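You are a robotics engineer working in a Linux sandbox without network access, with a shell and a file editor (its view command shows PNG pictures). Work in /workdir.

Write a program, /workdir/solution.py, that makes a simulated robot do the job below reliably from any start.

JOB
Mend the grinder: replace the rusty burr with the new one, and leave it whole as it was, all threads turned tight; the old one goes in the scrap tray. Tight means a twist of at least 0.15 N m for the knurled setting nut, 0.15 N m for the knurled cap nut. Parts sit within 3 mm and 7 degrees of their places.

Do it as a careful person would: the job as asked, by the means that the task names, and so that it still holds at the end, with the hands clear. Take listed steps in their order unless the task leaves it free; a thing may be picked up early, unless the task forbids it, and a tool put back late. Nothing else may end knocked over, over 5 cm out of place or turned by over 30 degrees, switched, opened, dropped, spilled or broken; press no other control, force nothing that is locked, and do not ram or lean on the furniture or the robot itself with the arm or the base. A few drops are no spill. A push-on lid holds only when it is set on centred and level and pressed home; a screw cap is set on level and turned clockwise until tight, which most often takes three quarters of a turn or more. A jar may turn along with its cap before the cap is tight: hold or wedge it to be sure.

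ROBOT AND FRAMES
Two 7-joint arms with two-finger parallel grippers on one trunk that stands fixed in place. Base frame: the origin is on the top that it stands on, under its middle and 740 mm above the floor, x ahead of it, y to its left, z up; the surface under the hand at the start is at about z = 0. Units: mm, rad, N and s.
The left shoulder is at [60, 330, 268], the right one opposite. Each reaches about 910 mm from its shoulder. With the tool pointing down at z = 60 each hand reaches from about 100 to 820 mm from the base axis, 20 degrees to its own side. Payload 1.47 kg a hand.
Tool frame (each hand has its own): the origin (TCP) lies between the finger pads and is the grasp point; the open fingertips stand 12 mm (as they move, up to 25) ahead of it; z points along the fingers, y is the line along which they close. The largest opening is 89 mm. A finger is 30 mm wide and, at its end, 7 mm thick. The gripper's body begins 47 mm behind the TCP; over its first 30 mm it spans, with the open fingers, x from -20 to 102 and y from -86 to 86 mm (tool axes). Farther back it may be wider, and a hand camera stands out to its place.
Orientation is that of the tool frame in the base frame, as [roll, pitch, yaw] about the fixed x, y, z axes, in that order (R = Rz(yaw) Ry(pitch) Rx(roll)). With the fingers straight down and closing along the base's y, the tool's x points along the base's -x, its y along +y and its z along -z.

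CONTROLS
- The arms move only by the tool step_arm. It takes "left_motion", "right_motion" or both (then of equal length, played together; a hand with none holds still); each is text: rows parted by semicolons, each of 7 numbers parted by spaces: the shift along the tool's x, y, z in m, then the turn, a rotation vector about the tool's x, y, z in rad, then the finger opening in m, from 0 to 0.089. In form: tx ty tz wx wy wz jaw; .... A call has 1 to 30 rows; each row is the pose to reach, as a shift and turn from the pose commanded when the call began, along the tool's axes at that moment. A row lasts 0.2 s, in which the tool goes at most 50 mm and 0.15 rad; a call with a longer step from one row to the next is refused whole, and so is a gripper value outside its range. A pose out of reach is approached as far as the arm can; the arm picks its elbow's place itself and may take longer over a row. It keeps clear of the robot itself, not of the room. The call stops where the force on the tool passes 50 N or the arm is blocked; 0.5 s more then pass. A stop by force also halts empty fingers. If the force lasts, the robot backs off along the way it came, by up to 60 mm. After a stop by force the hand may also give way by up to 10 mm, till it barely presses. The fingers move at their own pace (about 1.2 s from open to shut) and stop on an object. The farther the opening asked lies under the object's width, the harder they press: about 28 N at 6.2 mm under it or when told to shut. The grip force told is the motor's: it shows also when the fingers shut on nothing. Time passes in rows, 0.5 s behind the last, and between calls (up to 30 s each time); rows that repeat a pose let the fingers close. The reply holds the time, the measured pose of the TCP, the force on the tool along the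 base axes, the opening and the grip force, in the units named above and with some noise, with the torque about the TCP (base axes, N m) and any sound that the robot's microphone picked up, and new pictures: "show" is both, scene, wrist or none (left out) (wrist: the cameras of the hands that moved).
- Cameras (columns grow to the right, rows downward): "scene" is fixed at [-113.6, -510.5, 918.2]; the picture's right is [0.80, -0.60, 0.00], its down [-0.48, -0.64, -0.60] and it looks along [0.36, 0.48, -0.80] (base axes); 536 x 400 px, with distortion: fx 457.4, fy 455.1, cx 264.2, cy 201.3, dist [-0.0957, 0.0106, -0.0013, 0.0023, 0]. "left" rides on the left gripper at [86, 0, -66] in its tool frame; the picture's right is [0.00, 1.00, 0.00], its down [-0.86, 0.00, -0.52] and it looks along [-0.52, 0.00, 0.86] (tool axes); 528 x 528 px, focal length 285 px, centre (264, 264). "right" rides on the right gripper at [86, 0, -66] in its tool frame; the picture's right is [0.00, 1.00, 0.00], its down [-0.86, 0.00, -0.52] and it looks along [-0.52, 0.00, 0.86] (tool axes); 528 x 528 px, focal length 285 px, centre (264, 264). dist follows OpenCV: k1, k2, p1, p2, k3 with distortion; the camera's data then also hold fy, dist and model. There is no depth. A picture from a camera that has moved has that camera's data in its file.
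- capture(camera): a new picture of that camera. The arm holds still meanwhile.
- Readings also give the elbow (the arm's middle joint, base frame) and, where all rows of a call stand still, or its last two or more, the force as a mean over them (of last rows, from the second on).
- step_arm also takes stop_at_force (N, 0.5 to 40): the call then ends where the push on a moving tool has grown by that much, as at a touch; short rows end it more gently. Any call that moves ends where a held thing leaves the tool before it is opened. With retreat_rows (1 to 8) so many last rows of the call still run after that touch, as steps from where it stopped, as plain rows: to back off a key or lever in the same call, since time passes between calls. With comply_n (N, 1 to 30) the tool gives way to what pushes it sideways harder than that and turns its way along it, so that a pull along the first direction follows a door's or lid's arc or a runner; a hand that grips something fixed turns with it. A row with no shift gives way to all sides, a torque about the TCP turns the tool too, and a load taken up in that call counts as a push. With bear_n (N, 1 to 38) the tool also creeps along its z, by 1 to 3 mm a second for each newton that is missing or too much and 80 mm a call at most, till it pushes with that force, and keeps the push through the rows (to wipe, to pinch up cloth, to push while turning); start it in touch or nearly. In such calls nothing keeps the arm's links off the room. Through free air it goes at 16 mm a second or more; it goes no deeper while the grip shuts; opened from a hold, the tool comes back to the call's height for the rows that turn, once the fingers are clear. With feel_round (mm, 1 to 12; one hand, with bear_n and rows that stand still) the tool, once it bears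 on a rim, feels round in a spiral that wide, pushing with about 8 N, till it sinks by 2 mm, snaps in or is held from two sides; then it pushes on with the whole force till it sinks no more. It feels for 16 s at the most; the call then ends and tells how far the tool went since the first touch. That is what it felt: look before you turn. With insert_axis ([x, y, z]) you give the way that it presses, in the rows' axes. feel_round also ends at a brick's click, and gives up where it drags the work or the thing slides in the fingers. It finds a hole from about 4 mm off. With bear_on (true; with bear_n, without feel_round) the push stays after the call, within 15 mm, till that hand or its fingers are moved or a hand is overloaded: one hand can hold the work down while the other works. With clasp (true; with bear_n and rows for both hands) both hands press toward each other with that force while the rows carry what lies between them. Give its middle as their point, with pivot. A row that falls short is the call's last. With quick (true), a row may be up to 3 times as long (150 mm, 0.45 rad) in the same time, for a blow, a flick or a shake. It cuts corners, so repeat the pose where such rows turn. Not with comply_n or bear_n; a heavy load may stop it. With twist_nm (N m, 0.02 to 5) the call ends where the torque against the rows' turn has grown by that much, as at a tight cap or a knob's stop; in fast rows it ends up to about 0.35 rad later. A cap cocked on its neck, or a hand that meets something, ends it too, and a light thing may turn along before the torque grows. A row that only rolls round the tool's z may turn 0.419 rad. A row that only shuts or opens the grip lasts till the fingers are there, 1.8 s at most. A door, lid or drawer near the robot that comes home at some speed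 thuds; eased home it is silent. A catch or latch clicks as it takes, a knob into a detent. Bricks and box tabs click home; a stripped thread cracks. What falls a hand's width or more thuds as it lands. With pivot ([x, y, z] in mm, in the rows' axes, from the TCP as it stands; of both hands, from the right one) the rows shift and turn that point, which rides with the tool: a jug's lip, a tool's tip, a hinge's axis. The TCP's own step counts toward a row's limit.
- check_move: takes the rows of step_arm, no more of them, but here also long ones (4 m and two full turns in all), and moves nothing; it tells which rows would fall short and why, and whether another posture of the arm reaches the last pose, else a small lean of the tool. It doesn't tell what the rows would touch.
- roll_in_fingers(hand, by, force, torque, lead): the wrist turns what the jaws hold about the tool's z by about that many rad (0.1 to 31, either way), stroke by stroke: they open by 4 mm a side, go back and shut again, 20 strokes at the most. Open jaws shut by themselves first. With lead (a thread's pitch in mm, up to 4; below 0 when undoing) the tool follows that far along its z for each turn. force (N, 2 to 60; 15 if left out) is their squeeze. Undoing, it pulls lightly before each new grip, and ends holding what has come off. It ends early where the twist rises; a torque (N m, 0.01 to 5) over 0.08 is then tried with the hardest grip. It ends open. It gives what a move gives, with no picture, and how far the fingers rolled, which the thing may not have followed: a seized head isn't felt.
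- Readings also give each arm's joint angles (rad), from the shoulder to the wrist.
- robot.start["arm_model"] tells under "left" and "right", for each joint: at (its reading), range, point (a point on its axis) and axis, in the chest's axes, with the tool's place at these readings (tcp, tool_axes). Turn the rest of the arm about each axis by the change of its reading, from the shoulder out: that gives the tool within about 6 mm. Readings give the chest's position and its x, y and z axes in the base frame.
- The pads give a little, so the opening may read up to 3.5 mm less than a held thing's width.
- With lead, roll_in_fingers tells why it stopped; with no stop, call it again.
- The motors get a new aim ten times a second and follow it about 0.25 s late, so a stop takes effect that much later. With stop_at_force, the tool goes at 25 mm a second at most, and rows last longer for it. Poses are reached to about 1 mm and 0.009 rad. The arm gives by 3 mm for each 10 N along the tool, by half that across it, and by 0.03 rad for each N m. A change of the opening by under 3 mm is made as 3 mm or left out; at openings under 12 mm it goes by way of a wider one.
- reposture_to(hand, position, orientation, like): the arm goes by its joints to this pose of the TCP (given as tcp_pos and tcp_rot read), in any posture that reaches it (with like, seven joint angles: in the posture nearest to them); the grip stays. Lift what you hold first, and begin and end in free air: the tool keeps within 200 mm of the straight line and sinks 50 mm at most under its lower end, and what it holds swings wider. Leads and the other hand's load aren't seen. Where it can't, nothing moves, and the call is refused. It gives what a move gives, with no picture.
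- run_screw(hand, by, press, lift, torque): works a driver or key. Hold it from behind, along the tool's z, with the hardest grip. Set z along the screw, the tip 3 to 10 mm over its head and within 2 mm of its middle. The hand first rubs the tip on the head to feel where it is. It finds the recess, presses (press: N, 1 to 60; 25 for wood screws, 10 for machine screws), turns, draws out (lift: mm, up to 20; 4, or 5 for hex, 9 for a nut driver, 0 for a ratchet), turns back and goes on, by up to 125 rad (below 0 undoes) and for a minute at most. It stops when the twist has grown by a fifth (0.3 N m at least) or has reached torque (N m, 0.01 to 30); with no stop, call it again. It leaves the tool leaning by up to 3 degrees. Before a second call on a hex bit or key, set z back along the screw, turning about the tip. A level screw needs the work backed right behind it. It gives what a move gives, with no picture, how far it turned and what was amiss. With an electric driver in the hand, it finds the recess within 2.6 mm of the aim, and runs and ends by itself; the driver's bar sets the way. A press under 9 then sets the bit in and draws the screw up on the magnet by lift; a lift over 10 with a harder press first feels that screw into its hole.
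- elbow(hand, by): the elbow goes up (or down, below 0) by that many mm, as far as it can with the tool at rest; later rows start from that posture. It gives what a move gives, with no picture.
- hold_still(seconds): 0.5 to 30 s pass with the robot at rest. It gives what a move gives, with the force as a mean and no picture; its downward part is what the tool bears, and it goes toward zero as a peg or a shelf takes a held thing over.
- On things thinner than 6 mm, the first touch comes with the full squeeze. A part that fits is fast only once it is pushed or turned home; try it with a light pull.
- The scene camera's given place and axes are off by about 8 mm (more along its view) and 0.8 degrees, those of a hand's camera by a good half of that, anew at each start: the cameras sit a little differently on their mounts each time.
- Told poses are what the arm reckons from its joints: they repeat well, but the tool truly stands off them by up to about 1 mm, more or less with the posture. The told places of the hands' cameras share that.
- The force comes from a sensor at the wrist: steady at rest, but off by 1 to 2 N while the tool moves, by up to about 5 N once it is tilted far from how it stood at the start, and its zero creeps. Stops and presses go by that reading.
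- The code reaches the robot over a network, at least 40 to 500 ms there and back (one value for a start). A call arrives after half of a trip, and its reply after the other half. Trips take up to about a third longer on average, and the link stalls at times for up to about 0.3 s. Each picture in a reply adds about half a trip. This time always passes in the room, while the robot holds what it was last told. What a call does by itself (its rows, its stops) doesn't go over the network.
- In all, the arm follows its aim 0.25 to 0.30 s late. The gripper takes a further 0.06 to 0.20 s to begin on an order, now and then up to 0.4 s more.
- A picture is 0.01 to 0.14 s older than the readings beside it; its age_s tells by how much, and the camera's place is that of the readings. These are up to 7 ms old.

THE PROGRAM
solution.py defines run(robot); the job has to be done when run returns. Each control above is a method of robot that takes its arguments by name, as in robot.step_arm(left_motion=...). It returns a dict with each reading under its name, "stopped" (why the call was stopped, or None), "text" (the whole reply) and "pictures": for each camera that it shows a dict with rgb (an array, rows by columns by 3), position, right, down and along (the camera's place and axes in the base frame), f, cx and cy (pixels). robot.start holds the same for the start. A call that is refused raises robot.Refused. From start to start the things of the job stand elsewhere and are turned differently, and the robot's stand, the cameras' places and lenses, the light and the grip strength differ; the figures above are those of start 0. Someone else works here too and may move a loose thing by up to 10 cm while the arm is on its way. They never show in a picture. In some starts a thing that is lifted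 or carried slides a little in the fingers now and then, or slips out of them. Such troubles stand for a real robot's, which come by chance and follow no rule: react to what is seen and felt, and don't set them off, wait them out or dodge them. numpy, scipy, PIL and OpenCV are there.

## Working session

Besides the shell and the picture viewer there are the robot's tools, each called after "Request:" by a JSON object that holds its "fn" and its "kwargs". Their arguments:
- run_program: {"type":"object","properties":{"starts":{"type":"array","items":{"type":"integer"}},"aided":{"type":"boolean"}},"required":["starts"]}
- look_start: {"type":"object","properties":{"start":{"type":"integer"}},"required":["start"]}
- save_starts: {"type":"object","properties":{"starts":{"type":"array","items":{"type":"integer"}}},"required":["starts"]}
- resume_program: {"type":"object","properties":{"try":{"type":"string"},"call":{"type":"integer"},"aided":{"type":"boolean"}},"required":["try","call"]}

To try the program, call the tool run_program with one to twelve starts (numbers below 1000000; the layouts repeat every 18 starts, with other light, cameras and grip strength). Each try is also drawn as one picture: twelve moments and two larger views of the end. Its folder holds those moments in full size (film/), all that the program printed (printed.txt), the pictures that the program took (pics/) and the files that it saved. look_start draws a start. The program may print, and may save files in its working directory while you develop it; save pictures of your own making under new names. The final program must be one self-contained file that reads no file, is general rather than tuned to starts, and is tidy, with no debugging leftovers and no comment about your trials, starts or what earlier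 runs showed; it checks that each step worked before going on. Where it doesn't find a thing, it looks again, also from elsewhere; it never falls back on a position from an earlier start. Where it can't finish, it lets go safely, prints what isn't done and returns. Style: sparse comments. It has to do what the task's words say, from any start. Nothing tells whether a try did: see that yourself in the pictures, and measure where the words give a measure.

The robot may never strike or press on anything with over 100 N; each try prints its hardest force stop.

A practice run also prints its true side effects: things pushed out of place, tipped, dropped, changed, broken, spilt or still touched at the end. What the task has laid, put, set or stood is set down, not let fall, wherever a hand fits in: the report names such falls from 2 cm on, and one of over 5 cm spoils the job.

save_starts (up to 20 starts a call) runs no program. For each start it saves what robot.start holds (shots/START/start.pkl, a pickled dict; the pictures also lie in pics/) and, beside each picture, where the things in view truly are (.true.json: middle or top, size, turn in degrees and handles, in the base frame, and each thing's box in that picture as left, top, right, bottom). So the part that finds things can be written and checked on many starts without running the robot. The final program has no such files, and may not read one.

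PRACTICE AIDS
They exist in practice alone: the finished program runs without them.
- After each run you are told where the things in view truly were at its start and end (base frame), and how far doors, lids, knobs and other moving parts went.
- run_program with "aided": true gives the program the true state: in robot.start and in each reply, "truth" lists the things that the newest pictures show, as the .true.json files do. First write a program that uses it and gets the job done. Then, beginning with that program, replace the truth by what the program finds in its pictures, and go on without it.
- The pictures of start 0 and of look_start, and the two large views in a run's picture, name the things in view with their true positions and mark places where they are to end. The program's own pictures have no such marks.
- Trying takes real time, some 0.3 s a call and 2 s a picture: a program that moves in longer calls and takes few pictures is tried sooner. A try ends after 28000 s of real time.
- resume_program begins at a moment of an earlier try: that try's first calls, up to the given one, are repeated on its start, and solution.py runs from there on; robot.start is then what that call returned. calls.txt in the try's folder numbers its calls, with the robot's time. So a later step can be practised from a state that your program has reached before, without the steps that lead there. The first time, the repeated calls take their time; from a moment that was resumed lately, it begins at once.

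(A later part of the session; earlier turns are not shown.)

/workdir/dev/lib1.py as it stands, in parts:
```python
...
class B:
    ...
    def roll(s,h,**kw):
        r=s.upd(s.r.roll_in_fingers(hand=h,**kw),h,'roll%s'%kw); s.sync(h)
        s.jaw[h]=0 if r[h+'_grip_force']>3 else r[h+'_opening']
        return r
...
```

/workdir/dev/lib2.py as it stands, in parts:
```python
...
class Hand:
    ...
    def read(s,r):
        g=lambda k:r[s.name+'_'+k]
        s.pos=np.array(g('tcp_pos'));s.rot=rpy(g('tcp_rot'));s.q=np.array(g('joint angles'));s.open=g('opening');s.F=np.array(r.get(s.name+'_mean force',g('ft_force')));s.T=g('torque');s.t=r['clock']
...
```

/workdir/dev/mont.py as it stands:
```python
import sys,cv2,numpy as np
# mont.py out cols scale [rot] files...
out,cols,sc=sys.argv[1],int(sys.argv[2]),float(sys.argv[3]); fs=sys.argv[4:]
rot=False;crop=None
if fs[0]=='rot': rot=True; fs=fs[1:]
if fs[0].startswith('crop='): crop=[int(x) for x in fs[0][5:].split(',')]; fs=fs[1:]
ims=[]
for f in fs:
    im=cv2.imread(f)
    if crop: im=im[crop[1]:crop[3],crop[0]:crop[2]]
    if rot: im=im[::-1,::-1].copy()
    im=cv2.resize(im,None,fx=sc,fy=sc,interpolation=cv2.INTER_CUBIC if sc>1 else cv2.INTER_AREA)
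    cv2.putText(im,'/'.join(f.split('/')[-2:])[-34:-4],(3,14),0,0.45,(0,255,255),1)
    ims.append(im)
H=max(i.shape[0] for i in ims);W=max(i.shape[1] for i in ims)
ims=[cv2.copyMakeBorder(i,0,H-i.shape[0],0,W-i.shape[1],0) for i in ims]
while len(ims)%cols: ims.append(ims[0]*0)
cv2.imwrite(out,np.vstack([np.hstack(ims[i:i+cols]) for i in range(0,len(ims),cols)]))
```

```bash
cd /workdir; for s in 17 5 11 16 13 8; do R=runs/008_start$s; echo $s $(stat -c %y $R/01_l_survey.png | cut -c12-19) $(stat -c %y $R/printed.txt| cut -c12-19) $(stat -c %y $R/film | cut -c12-19); grep INHAND $R/printed.txt | tr -s ' ' | cut -c8- | tr '\n' ';'; echo; python3 - $R <<'EOF'
import sys,re
for l in open(sys.argv[1]+'/printed.txt'):
    m=re.search(r'err \[(.*?)\] ang (\S+)',l)
    if m and (max(abs(float(x)) for x in m.group(1).split())>2.5 or float(m.group(2))>0.015) and 'force on' not in l: print('  SHORT',l[:190].strip())
EOF
done; python3 dev/mont.py v/a.png 4 0.75 runs/008_start{17,5,11,16,13,8}/0[12]_*.png
```

```text
17 10:16:29 10:18:19 10:18:42
 [-0.34 0.35 31.4 ] 0 -90.0 20.4; [ 0.1 0. 31.2] 0 -90.0 20.4; [-0.27 -0.01 31.9 ] 0 -90.0 20.4; [-0.04 0.24 31.3 ] 0 -90.0 20.4; [-1.02 -0.25 32.2 ] 0 -90.0 20.4; [-0.04 0.25 31.7 ] 0 -91.0 20.4; [ 0.09 0.3 31.6 ] 0 -91.0 20.4; [-0.11 -0.16 31.8 ] 0 -91.0 20.4; [ 0.52 -0.21 31.1 ] 0 -91.0 20.4; [-0.3 -0.21 32.2 ] 0 -91.0 20.4;
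5 10:15:59 10:18:20 10:18:46
 [ 0.06 1.32 32.3 ] 0 -90.0 20.9; [-0.75 0.67 31.9 ] 0 -90.0 20.9; [-0.73 -1.08 31.8 ] 0 -90.0 20.9; [-0.59 0.07 31.9 ] 0 -90.0 20.9; [-1.09 1.14 32.9 ] 0 -90.0 20.9; [ 0.44 0.44 32. ] 0 -90.0 20.9; [ 0.85 -0.17 31. ] 1 -90.0 20.9; [ 0.81 -0.4 31.5 ] 1 -90.0 20.9; [ 1.2 -0.01 30.5 ] 1 -85.0 20.5; [ 1.06 1.17 32. ] 1 -85.0 20.5;
11 10:15:58 10:17:55 10:18:18
 [-0.6 0.29 31.8 ] 0 -86.0 19.2; [-0.94 -0.1 31.4 ] 0 -86.0 19.2; [-0.51 -0.02 31.1 ] 1 -86.0 19.2; [-0.3 -0.29 31.5 ] 0 -86.0 19.2; [ 0.18 0.09 30.9 ] 0 -86.0 19.2; [ 0.47 0.24 32.1 ] 0 -86.0 19.6; [ 0.34 0.3 31.4 ] 0 -86.0 19.6; [-0.25 -0.05 31.3 ] 0 -86.0 19.6; [ 0.22 0.21 31.5 ] 1 -86.0 19.6; [-0.2 0.71 32. ] 0 -86.0 19.6;
16 10:15:59 10:17:51 10:18:15
 [-0.61 0.06 31.9 ] 0 -90.0 20.3; [-0.89 0.42 31.5 ] 0 -90.0 20.3; [-0.81 -0.6 31.8 ] 4 -82.0 19.6; [-0.33 0.18 31.7 ] 4 -82.0 19.6; [ 0.47 0.1 31.3 ] 4 -82.0 19.6; [ 0.73 -0.05 32.1 ] 0 -81.0 19.6; [ 0.1 0.27 32.2 ] 0 -81.0 19.6; [ 0.32 -0.17 32.4 ] 0 -80.0 19.6; [ 0.32 -0.13 32.2 ] 0 -81.0 19.6; [ 1.21 0.21 31.9 ] 0 -81.0 19.6;
13 10:16:34 10:18:35 10:18:59
 [-0.5 -0.05 31.7 ] 0 -90.0 20.7; [-0.44 -0.47 30.9 ] 0 -90.0 20.7; [-0.62 0.27 31.3 ] 0 -90.0 20.7; [-0.99 -0.15 31.8 ] 0 -90.0 20.7; [-0.42 -0.01 31.6 ] 0 -90.0 20.7; [-0.63 -0.28 32. ] 0 -90.0 20.7; [-0.3 0.12 31.3 ] 0 -90.0 20.7; [-0.76 0.05 31.6 ] 0 -90.0 20.7; [-0.73 -0.48 32.4 ] 0 -90.0 20.7; [-0.44 -0.18 31.6 ] 0 -90.0 20.7;
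8 10:15:58 10:17:34 10:17:45
 [-0.32 -0.13 31.7 ] 0 -90.0 20.5; [-0.84 0.12 31.7 ] 0 -90.0 20.5; [ 8.05 0.34 28.77] 37 -104.0 19.8; [ 7.79 0.43 28.78] 37 -104.0 19.8; [ 7.69 -0.16 29.17] 37 -104.0 19.8; [-0.25 5.03 67.39] 0 -99.0 19.4; [-0.7 4.79 77.1 ] 0 -99.0 0.0;
  SHORT r [ 232. -440.  240.] tw 0.81 err [   0.2    0.7 -139.9] ang 0.005 q [ 0.36 -1.45 -1.07  3.01 -1.06  1.51  0.01] F [0.1 0.  0.1] o 0.0 stopped in row 1 (right hand): the held thing left the
```

View /workdir/v/a.png

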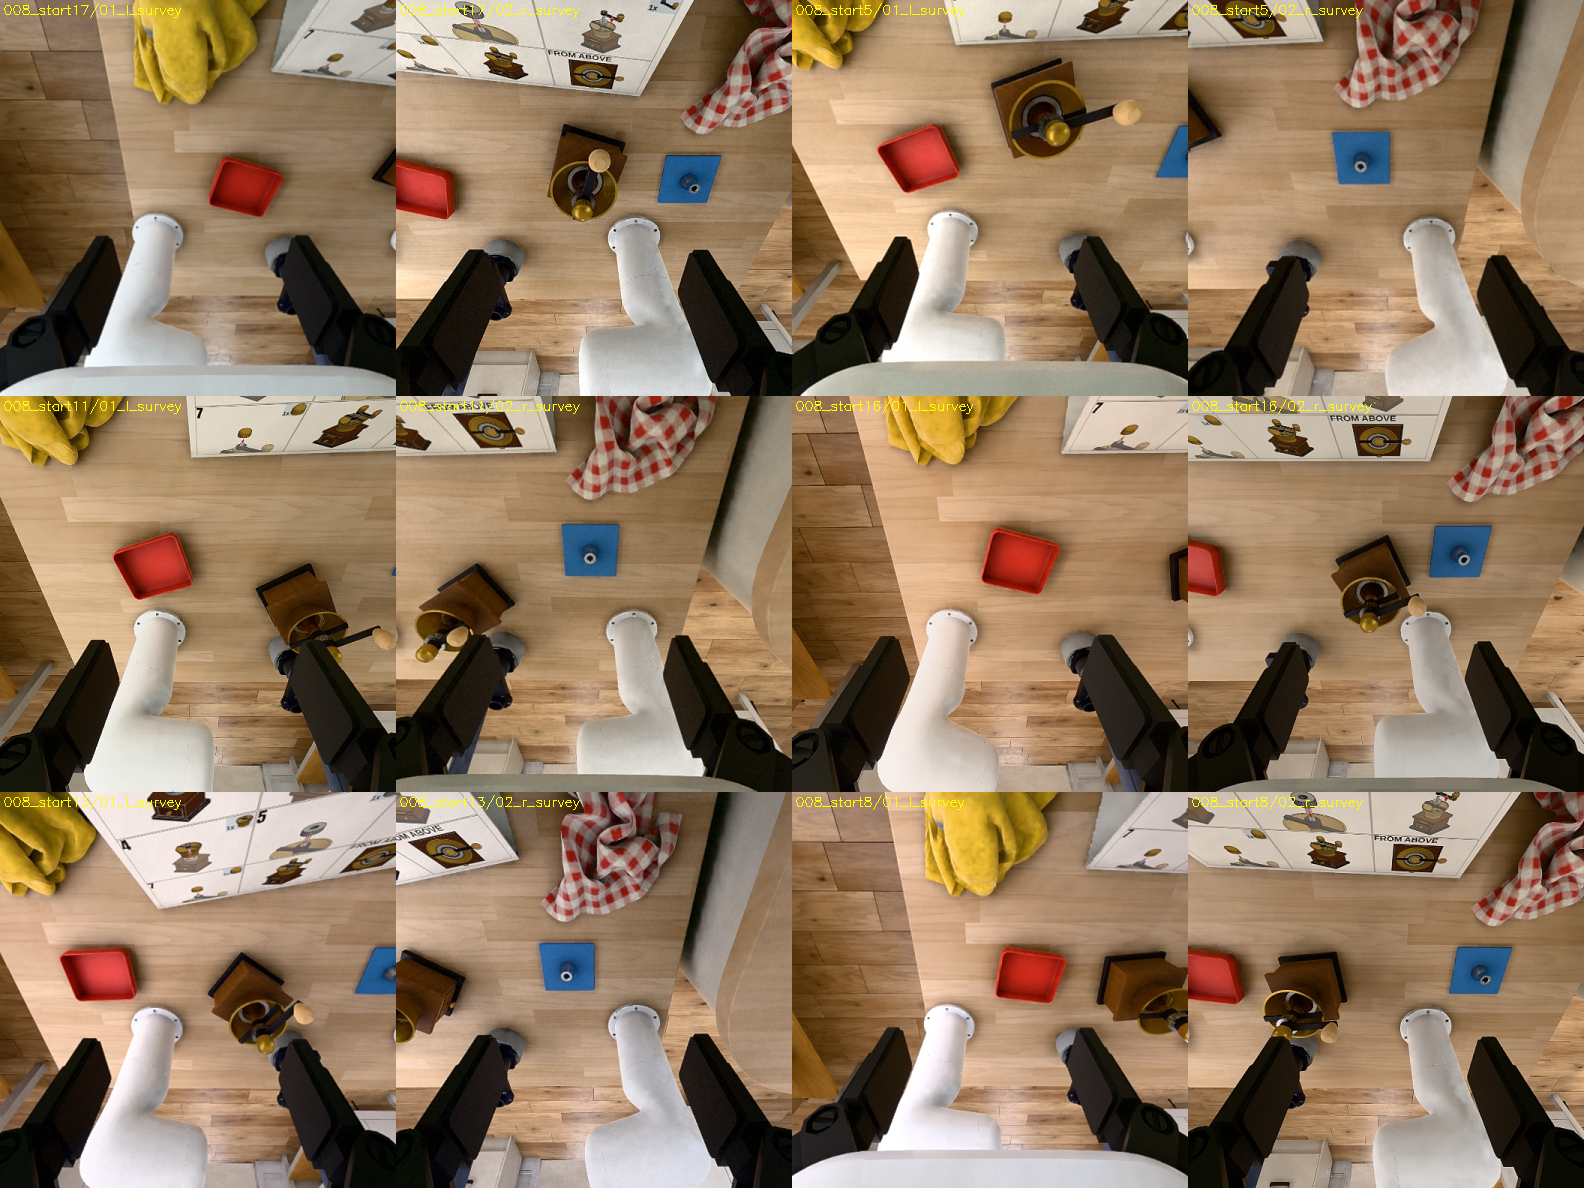

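```bash
cd /workdir; python3 dev/mont.py v/a.png 6 0.8 crop=100,40,430,420 runs/008_start{17,5,16,13}/{03,05,08,10,11,13}_*.png; python3 - <<'EOF'
import pickle,glob,numpy as np
np.set_printoptions(suppress=True,precision=3)
for f in sorted(glob.glob('runs/008_start*/0[12]_*.pkl')):
    d=pickle.load(open(f,'rb'));p=d['pic'];R=d['rot']
    print(f[9:-4],R.T@(p['position']-d['pos']),R.T@p['along'],R.T@p['right'],p['f'],p['cx'],[k for k in p if k in('dist','fy')])
EOF
```

```text
start11/01_l_survey [ 85.734   0.694 -66.73 ] [-0.517  0.     0.856] [ 0.  1. -0.] 284.7 264.0 []
start11/02_r_survey [ 87.202  -0.831 -66.561] [-0.517  0.002  0.856] [ 0.002  1.    -0.   ] 284.7 264.0 []
start13/01_l_survey [ 87.237  -0.131 -66.512] [-0.514  0.002  0.858] [ 0.001  1.    -0.001] 284.7 264.0 []
start13/02_r_survey [ 85.868  -0.363 -65.971] [-0.516  0.001  0.856] [ 0.     1.    -0.001] 284.7 264.0 []
start16/01_l_survey [ 85.968   0.155 -66.172] [-0.518  0.     0.855] [0.002 1.    0.001] 284.7 264.0 []
start16/02_r_survey [ 87.      0.161 -66.2  ] [-0.517  0.001  0.856] [ 0.001  1.    -0.   ] 284.7 264.0 []
start17/01_l_survey [ 86.564   1.813 -66.767] [-0.517 -0.004  0.856] [-0.003  1.     0.003] 284.7 264.0 []
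start17/02_r_survey [ 86.933  -0.287 -66.126] [-0.517 -0.003  0.856] [-0.003  1.     0.002] 284.7 264.0 []
start5/01_l_survey [ 87.267   0.427 -66.778] [-0.516  0.003  0.856] [ 0.001  1.    -0.003] 284.7 264.0 []
start5/02_r_survey [ 86.403  -0.694 -66.   ] [-0.518  0.002  0.855] [-0.001  1.    -0.003] 284.7 264.0 []
start8/01_l_survey [ 87.135   0.388 -66.448] [-0.517 -0.001  0.856] [-0.002  1.     0.   ] 284.7 264.0 []
start8/02_r_survey [ 85.968  -0.055 -66.272] [-0.518  0.     0.855] [0.002 1.    0.001] 284.7 264.0 []
```

View /workdir/v/a.png

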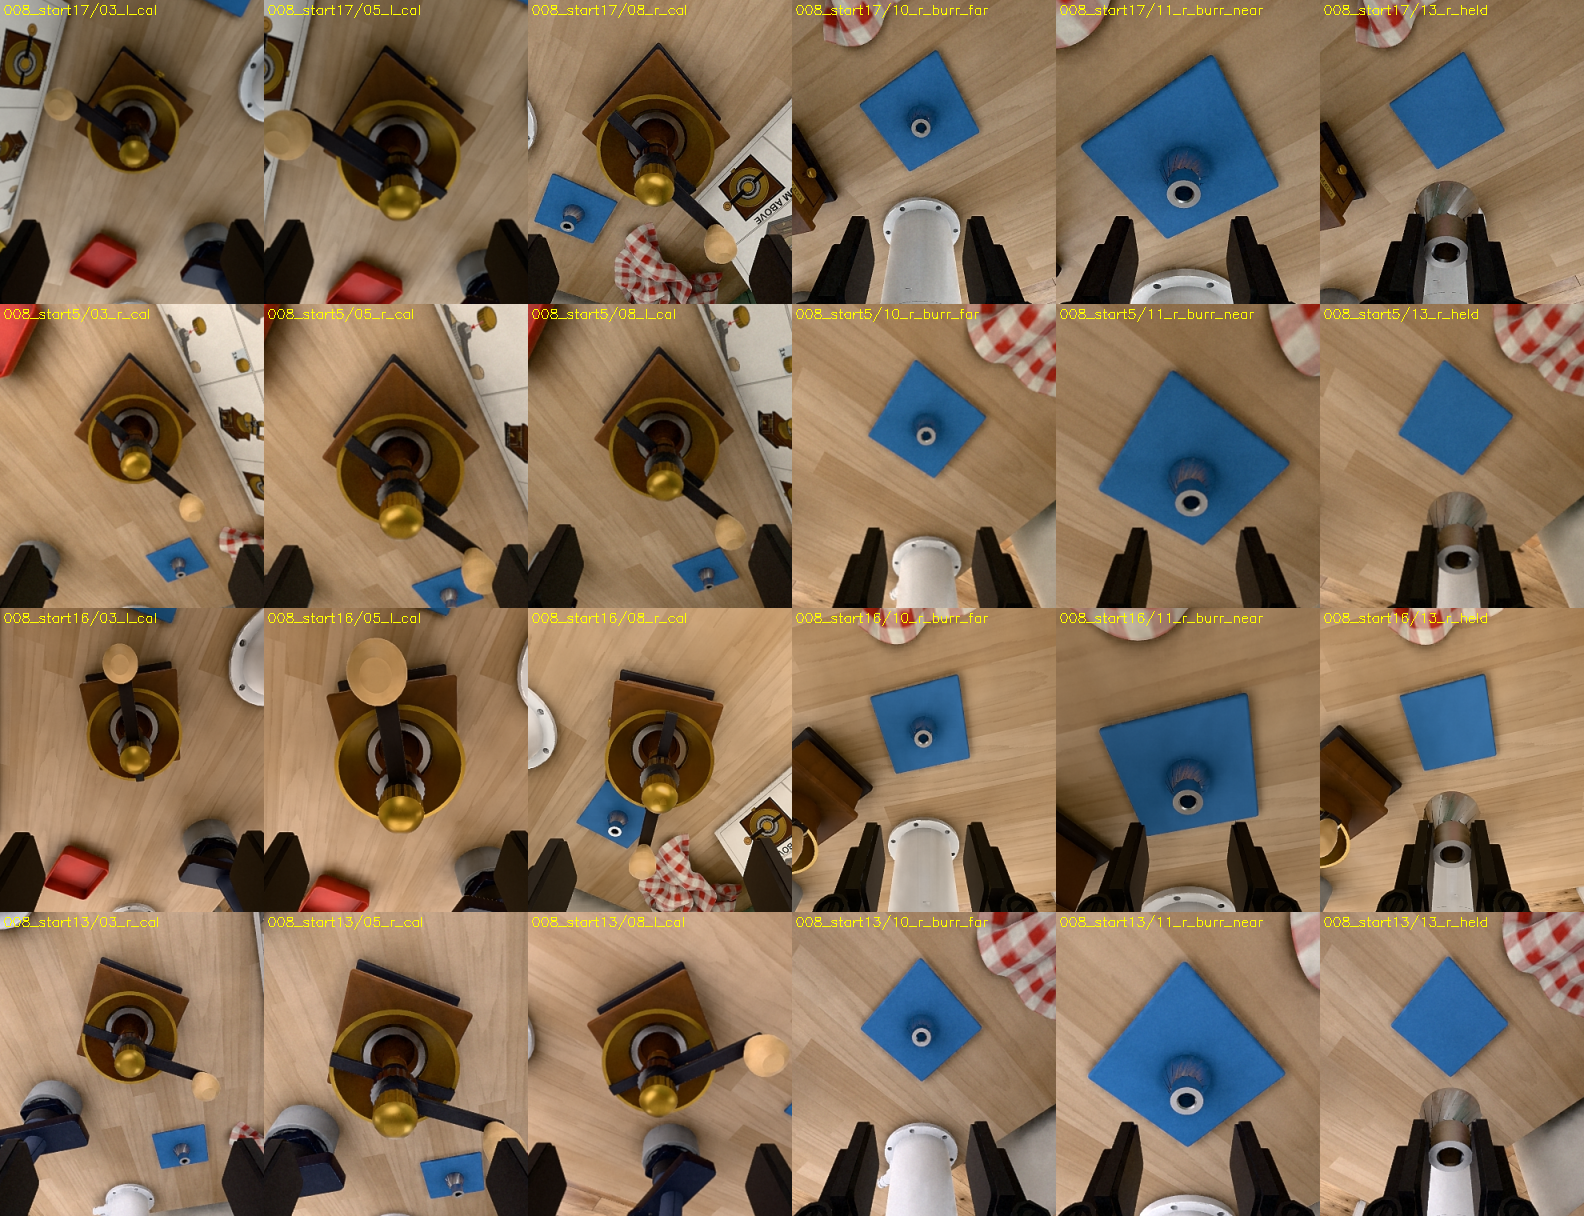

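```bash
cd /workdir; cat > dev/geo.py <<'EOF'
import math
from collections import namedtuple

import cv2
import numpy as np
from scipy.optimize import least_squares
from scipy.spatial.transform import Rotation

PI = math.pi
UP = np.array([0.0, 0.0, 1.0])


def wrap(angle, period=2 * PI):
    return (angle + period / 2) % period - period / 2


def turn(vector):
    return Rotation.from_rotvec(vector).as_matrix()


def rot_z(angle):
    return turn([0, 0, angle])


def rot_y(angle):
    return turn([0, angle, 0])


def at(xy, z):
    return np.array([xy[0], xy[1], z], float)


def flat_distance(a, b):
    return math.hypot(a[0] - b[0], a[1] - b[1])


class Pose(namedtuple("Pose", "p R")):
    """A frame: its origin p (mm) and its axes R."""

    def __matmul__(self, other):
        return Pose(self.p + self.R @ other.p, self.R @ other.R)

    def inverse(self):
        return Pose(-self.R.T @ self.p, self.R.T)

    def place(self, points):
        return np.asarray(points, float) @ self.R.T + self.p

    def local(self, points):
        return (np.asarray(points, float) - self.p) @ self.R

    def nudged(self, by):
        return Pose(self.p + by[:3], turn(by[3:]) @ self.R)

    @property
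    def yaw(self):
        return math.atan2(self.R[1, 0], self.R[0, 0])

    @property
    def tilt(self):
        return math.acos(np.clip(self.R[2, 2], -1, 1))


def upright(p, yaw=0.0):
    return Pose(np.array(p, float), rot_z(yaw))


ORIGIN = upright([0, 0, 0])


# ---------------------------------------------------------------- shapes

class Lathe:
    """A solid of revolution: a closed (radius, height) outline, outside going up."""

    def __init__(self, outline, x=0.0, z=0.0):
        self.outline = np.array(outline, float)
        self.foot = np.array([x, 0.0, z])
        mask = np.zeros((int(self.outline[:, 1].max() * 4) + 8, int(self.outline[:, 0].max() * 4) + 8), np.uint8)
        cv2.fillPoly(mask, [np.round(self.outline * 4 + [0, 3]).astype(np.int32)], 1)
        self.mask = cv2.erode(mask, np.ones((5, 5), np.uint8)) > 0

    def raised(self, z):
        return Lathe(self.outline, self.foot[0], self.foot[2] + z)

    def contains(self, points):
        q = points - self.foot
        row = np.clip(q[..., 2] * 4 + 3.5, 0, self.mask.shape[0] - 1).astype(int)
        col = np.minimum(np.hypot(q[..., 0], q[..., 1]) * 4 + 0.5, self.mask.shape[1] - 1).astype(int)
        return self.mask[row, col]

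    def edges(self, eye, spacing):
        eye = eye - self.foot
        reach, bearing = math.hypot(eye[0], eye[1]) + 1e-6, math.atan2(eye[1], eye[0])
        sides = np.roll(self.outline, -1, 0) - self.outline
        normals = sides[:, ::-1] * [1, -1] / np.linalg.norm(sides, axis=1)[:, None]
        for i, (r, z) in enumerate(self.outline):
            if r > 0:
                a = np.linspace(0, 2 * PI, max(16, int(2 * PI * r / spacing)), endpoint=False)
                before, after = (n[0] * (reach * np.cos(a - bearing) - r) + n[1] * (eye[2] - z) > 0
                                 for n in (normals[i - 1], normals[i]))
                a = a[(before | after) if normals[i - 1] @ normals[i] < 0.6 else (before != after)]
                yield (np.c_[r * np.cos(a), r * np.sin(a), z + 0 * a] + self.foot,
                       np.c_[-np.sin(a), np.cos(a), 0 * a])
            if normals[i, 0] > 0.05:
                c = (r - normals[i, 1] * (eye[2] - z) / normals[i, 0]) / reach
                n = max(1, round(np.linalg.norm(sides[i]) / spacing))
                line = self.outline[i] + np.outer((np.arange(n) + 0.5) / n, sides[i])
                for a in (bearing + math.acos(c), bearing - math.acos(c)) if abs(c) < 1 else ():
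                    spoke = np.array([[math.cos(a), math.sin(a), 0], UP])
                    yield line @ spoke + self.foot, np.tile(sides[i] @ spoke / np.linalg.norm(sides[i]), (n, 1))


class Block:
    def __init__(self, low, high):
        self.low, self.high = np.array(low, float), np.array(high, float)

    def raised(self, z):
        return Block(self.low + z * UP, self.high + z * UP)

    def contains(self, points):
        return np.all((points > self.low + 0.5) & (points < self.high - 0.5), axis=-1)

    def corners(self):
        return np.array([[x, y, z] for x in (self.low[0], self.high[0])
                         for y in (self.low[1], self.high[1]) for z in (self.low[2], self.high[2])])

    def edges(self, eye, spacing):
        for k in range(3):
            n = int((self.high[k] - self.low[k]) / spacing / 1.5)
            line = np.outer((np.arange(n) + 0.5) / max(n, 1), np.eye(3)[k] * (self.high - self.low))
            for corner in self.corners():
                facing = np.where(corner == self.low, eye < corner, eye > corner)
                if corner[k] == self.low[k] and np.delete(facing, k).any():
                    yield corner + line, np.tile(np.eye(3)[k], (n, 1))


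def visible_edges(solids, eye, spacing=2.0, hidden_by=()):
    """Points and tangents of the edges and outlines that an eye sees, in the solids' frame."""
    found = [e for solid in solids for e in solid.edges(eye, spacing)]
    points, tangents = (np.vstack(x) for x in zip(*found))
    rays = eye - points
    rays /= np.linalg.norm(rays, axis=1)[:, None]
    steps = np.r_[0, np.arange(1, 16, 1.0), np.arange(16, 130, 2.0)]
    probes = points[:, None] + rays[:, None] * steps[:, None]
    clear = ~np.any([s.contains(probes).any(axis=1) for s in (*solids, *hidden_by)], axis=0)
    return points[clear], tangents[clear]


def square(half, z0, z1):
    return Block([-half, -half, z0], [half, half, z1])


def tube(inner, outer, height, z=0.0):
    return Lathe([(inner, 0), (outer, 0), (outer, height), (inner, height)], z=z)


def fingertip(opening):
    """How far the fingertips stand ahead of the TCP."""
    return math.sqrt(55 ** 2 - (opening / 2 - 8.9) ** 2) - 29.5


def finger_blocks(opening):
    """The fingers and their links in the tool frame, padded outward."""
    tip, gap = fingertip(opening), opening / 2
    blocks = []
    for inner, outer, half, z0, z1 in ((gap - 0.3, gap + 8.5, 16, tip - 20, tip + 1),
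                                       (gap - 0.3, gap + 13, 16, tip - 45, tip - 12),
                                       (gap - 0.3, gap + 25, 19, tip - 62, tip - 36),
                                       (min(gap, 12), gap + 48, 19, -50, tip - 52)):
        blocks += [Block([-half, inner, z0], [half, outer, z1]), Block([-half, -outer, z0], [half, -inner, z1])]
    return blocks


# ---------------------------------------------------------------- pictures

class View:
    """A hand camera's picture, with the poses of the camera and the tool."""

    def __init__(self, picture, tool, mount, opening):
        self.rgb = np.asarray(picture["rgb"], np.float32)
        self.f, self.centre = picture["f"], np.array([picture["cx"], picture["cy"]]) - 0.5
        self.tool, self.opening = tool, opening
        tone = np.sqrt(self.rgb / max(np.percentile(self.rgb[:300].mean(axis=2), 70), 20.0) + 0.01)
        self.tone = cv2.GaussianBlur(tone, (0, 0), 0.8)
        self.fields = {}
        self.set_mount(mount)

    def set_mount(self, mount):
        self.camera = self.tool @ mount
        self.open = np.ones(self.rgb.shape[:2], np.uint8)
        for block in finger_blocks(self.opening):
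            hull = cv2.convexHull(np.round(self.project(self.tool.place(block.corners()))).astype(np.int32))
            cv2.fillConvexPoly(self.open, hull, 0)
        self.open[470:] = self.open[:3] = self.open[:, :3] = self.open[:, -3:] = 0

    def project(self, points, camera=None):
        q = (camera or self.camera).local(points)
        return q[..., :2] / np.maximum(q[..., 2:], 1.0) * self.f + self.centre

    def on_level(self, pixels, z):
        pixels = np.asarray(pixels, float)
        rays = np.concatenate([(pixels - self.centre) / self.f, np.ones_like(pixels[..., :1])], -1) @ self.camera.R.T
        return self.camera.p + rays * (z - self.camera.p[2]) / np.minimum(rays[..., 2:], -1e-3)

    def sample(self, image, pixels):
        h, w = image.shape[:2]
        return image[np.clip(pixels[..., 1] + 0.5, 0, h - 1).astype(int), np.clip(pixels[..., 0] + 0.5, 0, w - 1).astype(int)]

    def shows(self, points):
        return self.sample(self.open, self.project(points)) > 0

    def field(self, blur):
        """Edge direction at each pixel as a doubled angle; near unit length on a clear edge."""
        if blur not in self.fields:
            smooth = cv2.GaussianBlur(self.tone, (0, 0), blur)
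            gx, gy = (cv2.Sobel(smooth, cv2.CV_32F, *d) / 8 for d in ((1, 0), (0, 1)))
            xx, yy, xy = (gx * gx).sum(2), (gy * gy).sum(2), (gx * gy).sum(2)
            floor = (0.035 / math.hypot(blur, 1.2)) ** 2
            self.fields[blur] = ((xx - yy + 2j * xy) / (xx + yy + floor)).astype(np.complex64)
        return self.fields[blur]

    def edges(self, solids, pose, spacing=2.0, hidden_by=()):
        """The visible edge points in the solids' frame, their pixels and their normals in the picture."""
        points, tangents = visible_edges(solids, pose.local(self.camera.p), spacing, hidden_by)
        pixels = self.project(pose.place(points))
        along = self.project(pose.place(points + 0.2 * tangents)) - pixels
        normals = along[:, ::-1] * [1, -1] / (np.linalg.norm(along, axis=1)[:, None] + 1e-9)
        return points, pixels, normals

    def agreement(self, pixels, normals, blur=0.5):
        """How well the picture's edges run as the given ones do, from about 0 to 1."""
        wanted = (normals[:, 0] - 1j * normals[:, 1]) ** 2
        seen = self.sample(self.open, pixels)
        total = ((self.sample(self.field(blur), pixels) * wanted).real * seen).sum(-1)
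        return total / np.maximum(seen.sum(-1), 0.6 * len(normals) + 1e-9)

    def score(self, solids, pose, hidden_by=()):
        return float(self.agreement(*self.edges(solids, pose, 1.5, hidden_by)[1:]))

    def scan(self, solids, pose, shifts, blur=0.5, spacing=2.5, hidden_by=()):
        """The score of the solids at each of many shifts from a pose."""
        points, _, normals = self.edges(solids, pose, spacing, hidden_by)
        placed = pose.place(points)
        return np.concatenate([self.agreement(self.project(placed + part[:, None]), normals, blur)
                               for part in np.array_split(shifts, 1 + len(shifts) // 1500)])

    def match(self, solids, pose, reach, hidden_by=()):
        """For each edge point, the nearest strong edge across it in the picture."""
        points, pixels, normals = self.edges(solids, pose, 1.5, hidden_by)
        steps = np.arange(-reach - 1.5, reach + 1.6, 0.5)
        line = (pixels[:, None] + normals[:, None] * steps[:, None]).astype(np.float32)
        if not len(line):
            return points, pixels, normals, np.zeros(0)
        tones = cv2.remap(self.tone, line[..., 0], line[..., 1], cv2.INTER_CUBIC) ** 2
        slope = np.linalg.norm(tones[:, 2:] - tones[:, :-2], axis=2)
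        a, b, c = slope[:, :-2], slope[:, 1:-1], slope[:, 2:]
        steps = steps[2:-2]
        merit = np.where((b >= a) & (b > c), np.sqrt(b) * np.exp(-0.5 * (steps / reach) ** 2), 0)
        rows, best = np.arange(len(b)), merit.argmax(axis=1)
        a, b, c = a[rows, best], b[rows, best], c[rows, best]
        offset = steps[best] + 0.25 * (a - c) / np.minimum(a - 2 * b + c, -1e-9)
        good = (merit[rows, best] > 0) & self.sample(self.open, line).all(axis=1)
        pixels = pixels + normals * np.clip(offset, -reach, reach)[:, None]
        return points[good], pixels[good], normals[good], (b / np.hypot(b, 0.04))[good] ** 2


def misfit(view, matches, pose, camera=None):
    points, pixels, normals, weights = matches
    r = ((view.project(pose.place(points), camera) - pixels) * normals).sum(axis=1)
    return weights * np.sign(r) * np.sqrt(np.log1p((r / 0.6) ** 2))


def refine(views, solids, pose, freedom, frame=ORIGIN, hidden_by=()):
    """Fit a pose to the pictures; freedom tells how far it may shift and turn along the frame's axes."""
    start, freedom, x = frame.inverse() @ pose, np.array(freedom, float), np.zeros(6)
    for reach in (3.0, 2.0, 1.5):
        matches = [v.match(solids, pose, reach, hidden_by) for v in views]

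        def residuals(x):
            trial = frame @ start.nudged(x * freedom)
            return np.concatenate([x] + [misfit(v, m, trial) for v, m in zip(views, matches)])

        x = least_squares(residuals, x, method="lm", max_nfev=80).x
        pose = frame @ start.nudged(x * freedom)
    return pose


def disc_of_shifts(radius, step):
    g = np.arange(-int(radius / step), int(radius / step) + 1) * float(step)
    shifts = np.array([[x, y, 0] for x in g for y in g])
    return shifts[np.linalg.norm(shifts, axis=1) <= radius]
EOF
cat > dev/shapes.py <<'EOF'
BOX = [square(60, 0, 8), square(55, 72, 80), tube(21, 28, 12, z=80),
       Lathe([(0, 0), (5, 0), (5, 78), (4, 78.5), (4, 100), (3, 101), (0, 101)], z=80)]
BOX_FILL = [square(51, 0, 80)]
BURR = [Lathe([(5.8, 0), (18, 0), (11, 20), (10.5, 20.5), (10.5, 34), (5.8, 34)])]
SLEEVE = [tube(6, 9.5, 16)]
HOPPER = [Lathe([(30, 0), (33, 0), (33, 14), (50, 50), (46.5, 50), (30, 14)]),
          Block([-49, -5, 50], [49, 5, 55]), tube(6, 12, 17, z=50)]
NUT = [tube(5.5, 16, 11)]
CRANK = [tube(4.8, 11, 12), Block([10, -6, 0], [78, 6, 4]),
         Lathe([(0, 0), (6, 0), (11, 12), (12, 20), (10.5, 27), (6, 31), (0, 31)], x=73, z=4)]
CAP = [Lathe([(0, 0), (13, 0), (13, 13), (11.5, 16), (8, 18.7), (4, 19.7), (0, 20)])]
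EOF
cat > dev/data.py <<'EOF'
import pickle,glob,os,sys
exec(open('dev/geo.py').read()); exec(open('dev/shapes.py').read())
np.set_printoptions(suppress=True,precision=2,linewidth=200)
def campose(p):
    R=np.c_[p['right'],p['down'],p['along']]; u,_,v=np.linalg.svd(R); return Pose(np.array(p['position'],float),u@v)
NOM=Pose(np.array([86.5,0,-66.2]),np.c_[[0,1,0],[-0.8558,0,-0.5173],[-0.5173,0,0.8558]])
def load(f,mount=NOM):
    d=pickle.load(open(f,'rb')); p=d['pic']
    if 'rgb' not in p: p['rgb']=cv2.imread(f[:-4]+'.png')[...,::-1]
    if 'last' in d: op=d['last']['left_opening']; T={t['name']:t for t in d['truth'] or []}
    else: op=d['open']; T=d['truth']
    v=View(p,campose(p)@NOM.inverse(),mount,op); v.T=T; v.name=f; v.d=d; return v
def stack(*names):
    Z=dict(BURR=80,SLEEVE=114,HOPPER=80,NUT=147,CRANK=158,CAP=170)
    return BOX+[s.raised(Z[n]) for n in names for s in globals()[n]]
def overlay(v,items,sc=3,half=None,gain=None):
    g=gain or 170/np.percentile(v.rgb,80)
    im=cv2.resize(np.clip(255*(v.rgb[...,::-1]*g/255)**0.7,0,255).astype(np.uint8),None,fx=sc,fy=sc,interpolation=cv2.INTER_CUBIC)
    m=cv2.resize(v.open,None,fx=sc,fy=sc,interpolation=cv2.INTER_NEAREST); im[cv2.morphologyEx(m,cv2.MORPH_GRADIENT,np.ones((2,2)))>0]=(255,0,255)
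    P=[]
    for it in items:
        _,px,_=v.edges(it[0],it[1],1.5,it[2] if len(it)>2 else ()); P.append(px)
        for q in px: cv2.circle(im,tuple(int(x) for x in (q+0.5)*sc),1,(0,255,0),-1)
    if half:
        P=np.vstack(P); c=((P.min(0)+P.max(0))/2*sc).astype(int); im=cv2.getRectSubPix(im,(2*half,2*half),(float(c[0]),float(c[1])))
    return im
def sheet(ims,cols,out):
    while len(ims)%cols: ims=ims+[ims[0]*0]
    cv2.imwrite(out,np.vstack([np.hstack(ims[i:i+cols]) for i in range(0,len(ims),cols)]))
def calib(views,models,pose,hid=(),iters=(3,2,1.5,1.5)):
    S=np.array([5,5,5,.012,.012,.012]); F=np.array([10,10,0.3,0,0,.1]); x=np.zeros(12)
    poses=[]
    for v,m in zip(views,models):
        sh=np.vstack([disc_of_shifts(12,1)+[0,0,z] for z in(-6,-3,0,3,6)]); s=v.scan(m,pose,sh,hidden_by=hid)
        poses.append(refine([v],m,Pose(pose.p+sh[s.argmax()],pose.R),[5,5,5,.01,.01,.03],hidden_by=hid))
    for it,reach in enumerate(iters):
        M=[v.match(m,p,reach,hid) for v,m,p in zip(views,models,poses)]
        def res(x):
            mo=NOM.nudged(x[:6]*S); g=pose.nudged(x[6:]*F)
            if it==0: return np.concatenate([x]+[m[3]*((v.project(g.place(m[0]),v.tool@mo)-m[1])*m[2]).sum(1) for v,m in zip(views,M)])
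            return np.concatenate([x]+[misfit(v,m,g,v.tool@mo) for v,m in zip(views,M)])
        x=least_squares(res,x,method='lm').x
        mo=NOM.nudged(x[:6]*S); g=pose.nudged(x[6:]*F)
        for v in views: v.set_mount(mo)
        poses=[g]*len(views)
    return mo,g,x[:6]*S
EOF
cat > dev/t1.py <<'EOF'
exec(open('dev/data.py').read())
ALL=['BURR','SLEEVE','HOPPER','NUT','CRANK','CAP']
fs=[('003_start0/far0',6),('003_start0/far2',6),('004_start0/a0',6),('005_start0/a3',4),('006_start0/s_hopper',3),('006_start0/s_sleeve',2),('006_start0/s_burr2',1),('006_start0/s_nut',4)]
V=[load('runs/%s.pkl'%f) for f,_ in fs]; M=[stack(*ALL[:n]) for _,n in fs]
mo,g,x=calib(V,M,upright([170,-125,0],np.radians(-117)),BOX_FILL)
print(x*[1,1,1,57,57,57],g.p,np.degrees(g.yaw),[round(v.score(m,g,BOX_FILL),2) for v,m in zip(V,M)])
pickle.dump((tuple(mo),tuple(g)),open('dev/m0.pkl','wb'))
sheet([overlay(V[i],[(M[i],g,BOX_FILL)],3,375) for i in (1,2,5,6)],2,'v/a.png')
EOF
time python3 dev/t1.py
```

```text
[-1.81  0.    0.23 -0.33  0.36 -0.63] [ 169.92 -125.93   -0.02] -116.49470734682113 [0.63, 0.6, 0.73, 0.69, 0.78, 0.69, 0.51, 0.76]
real	0m10.955s
user	0m9.939s
sys	0m0.558s
```

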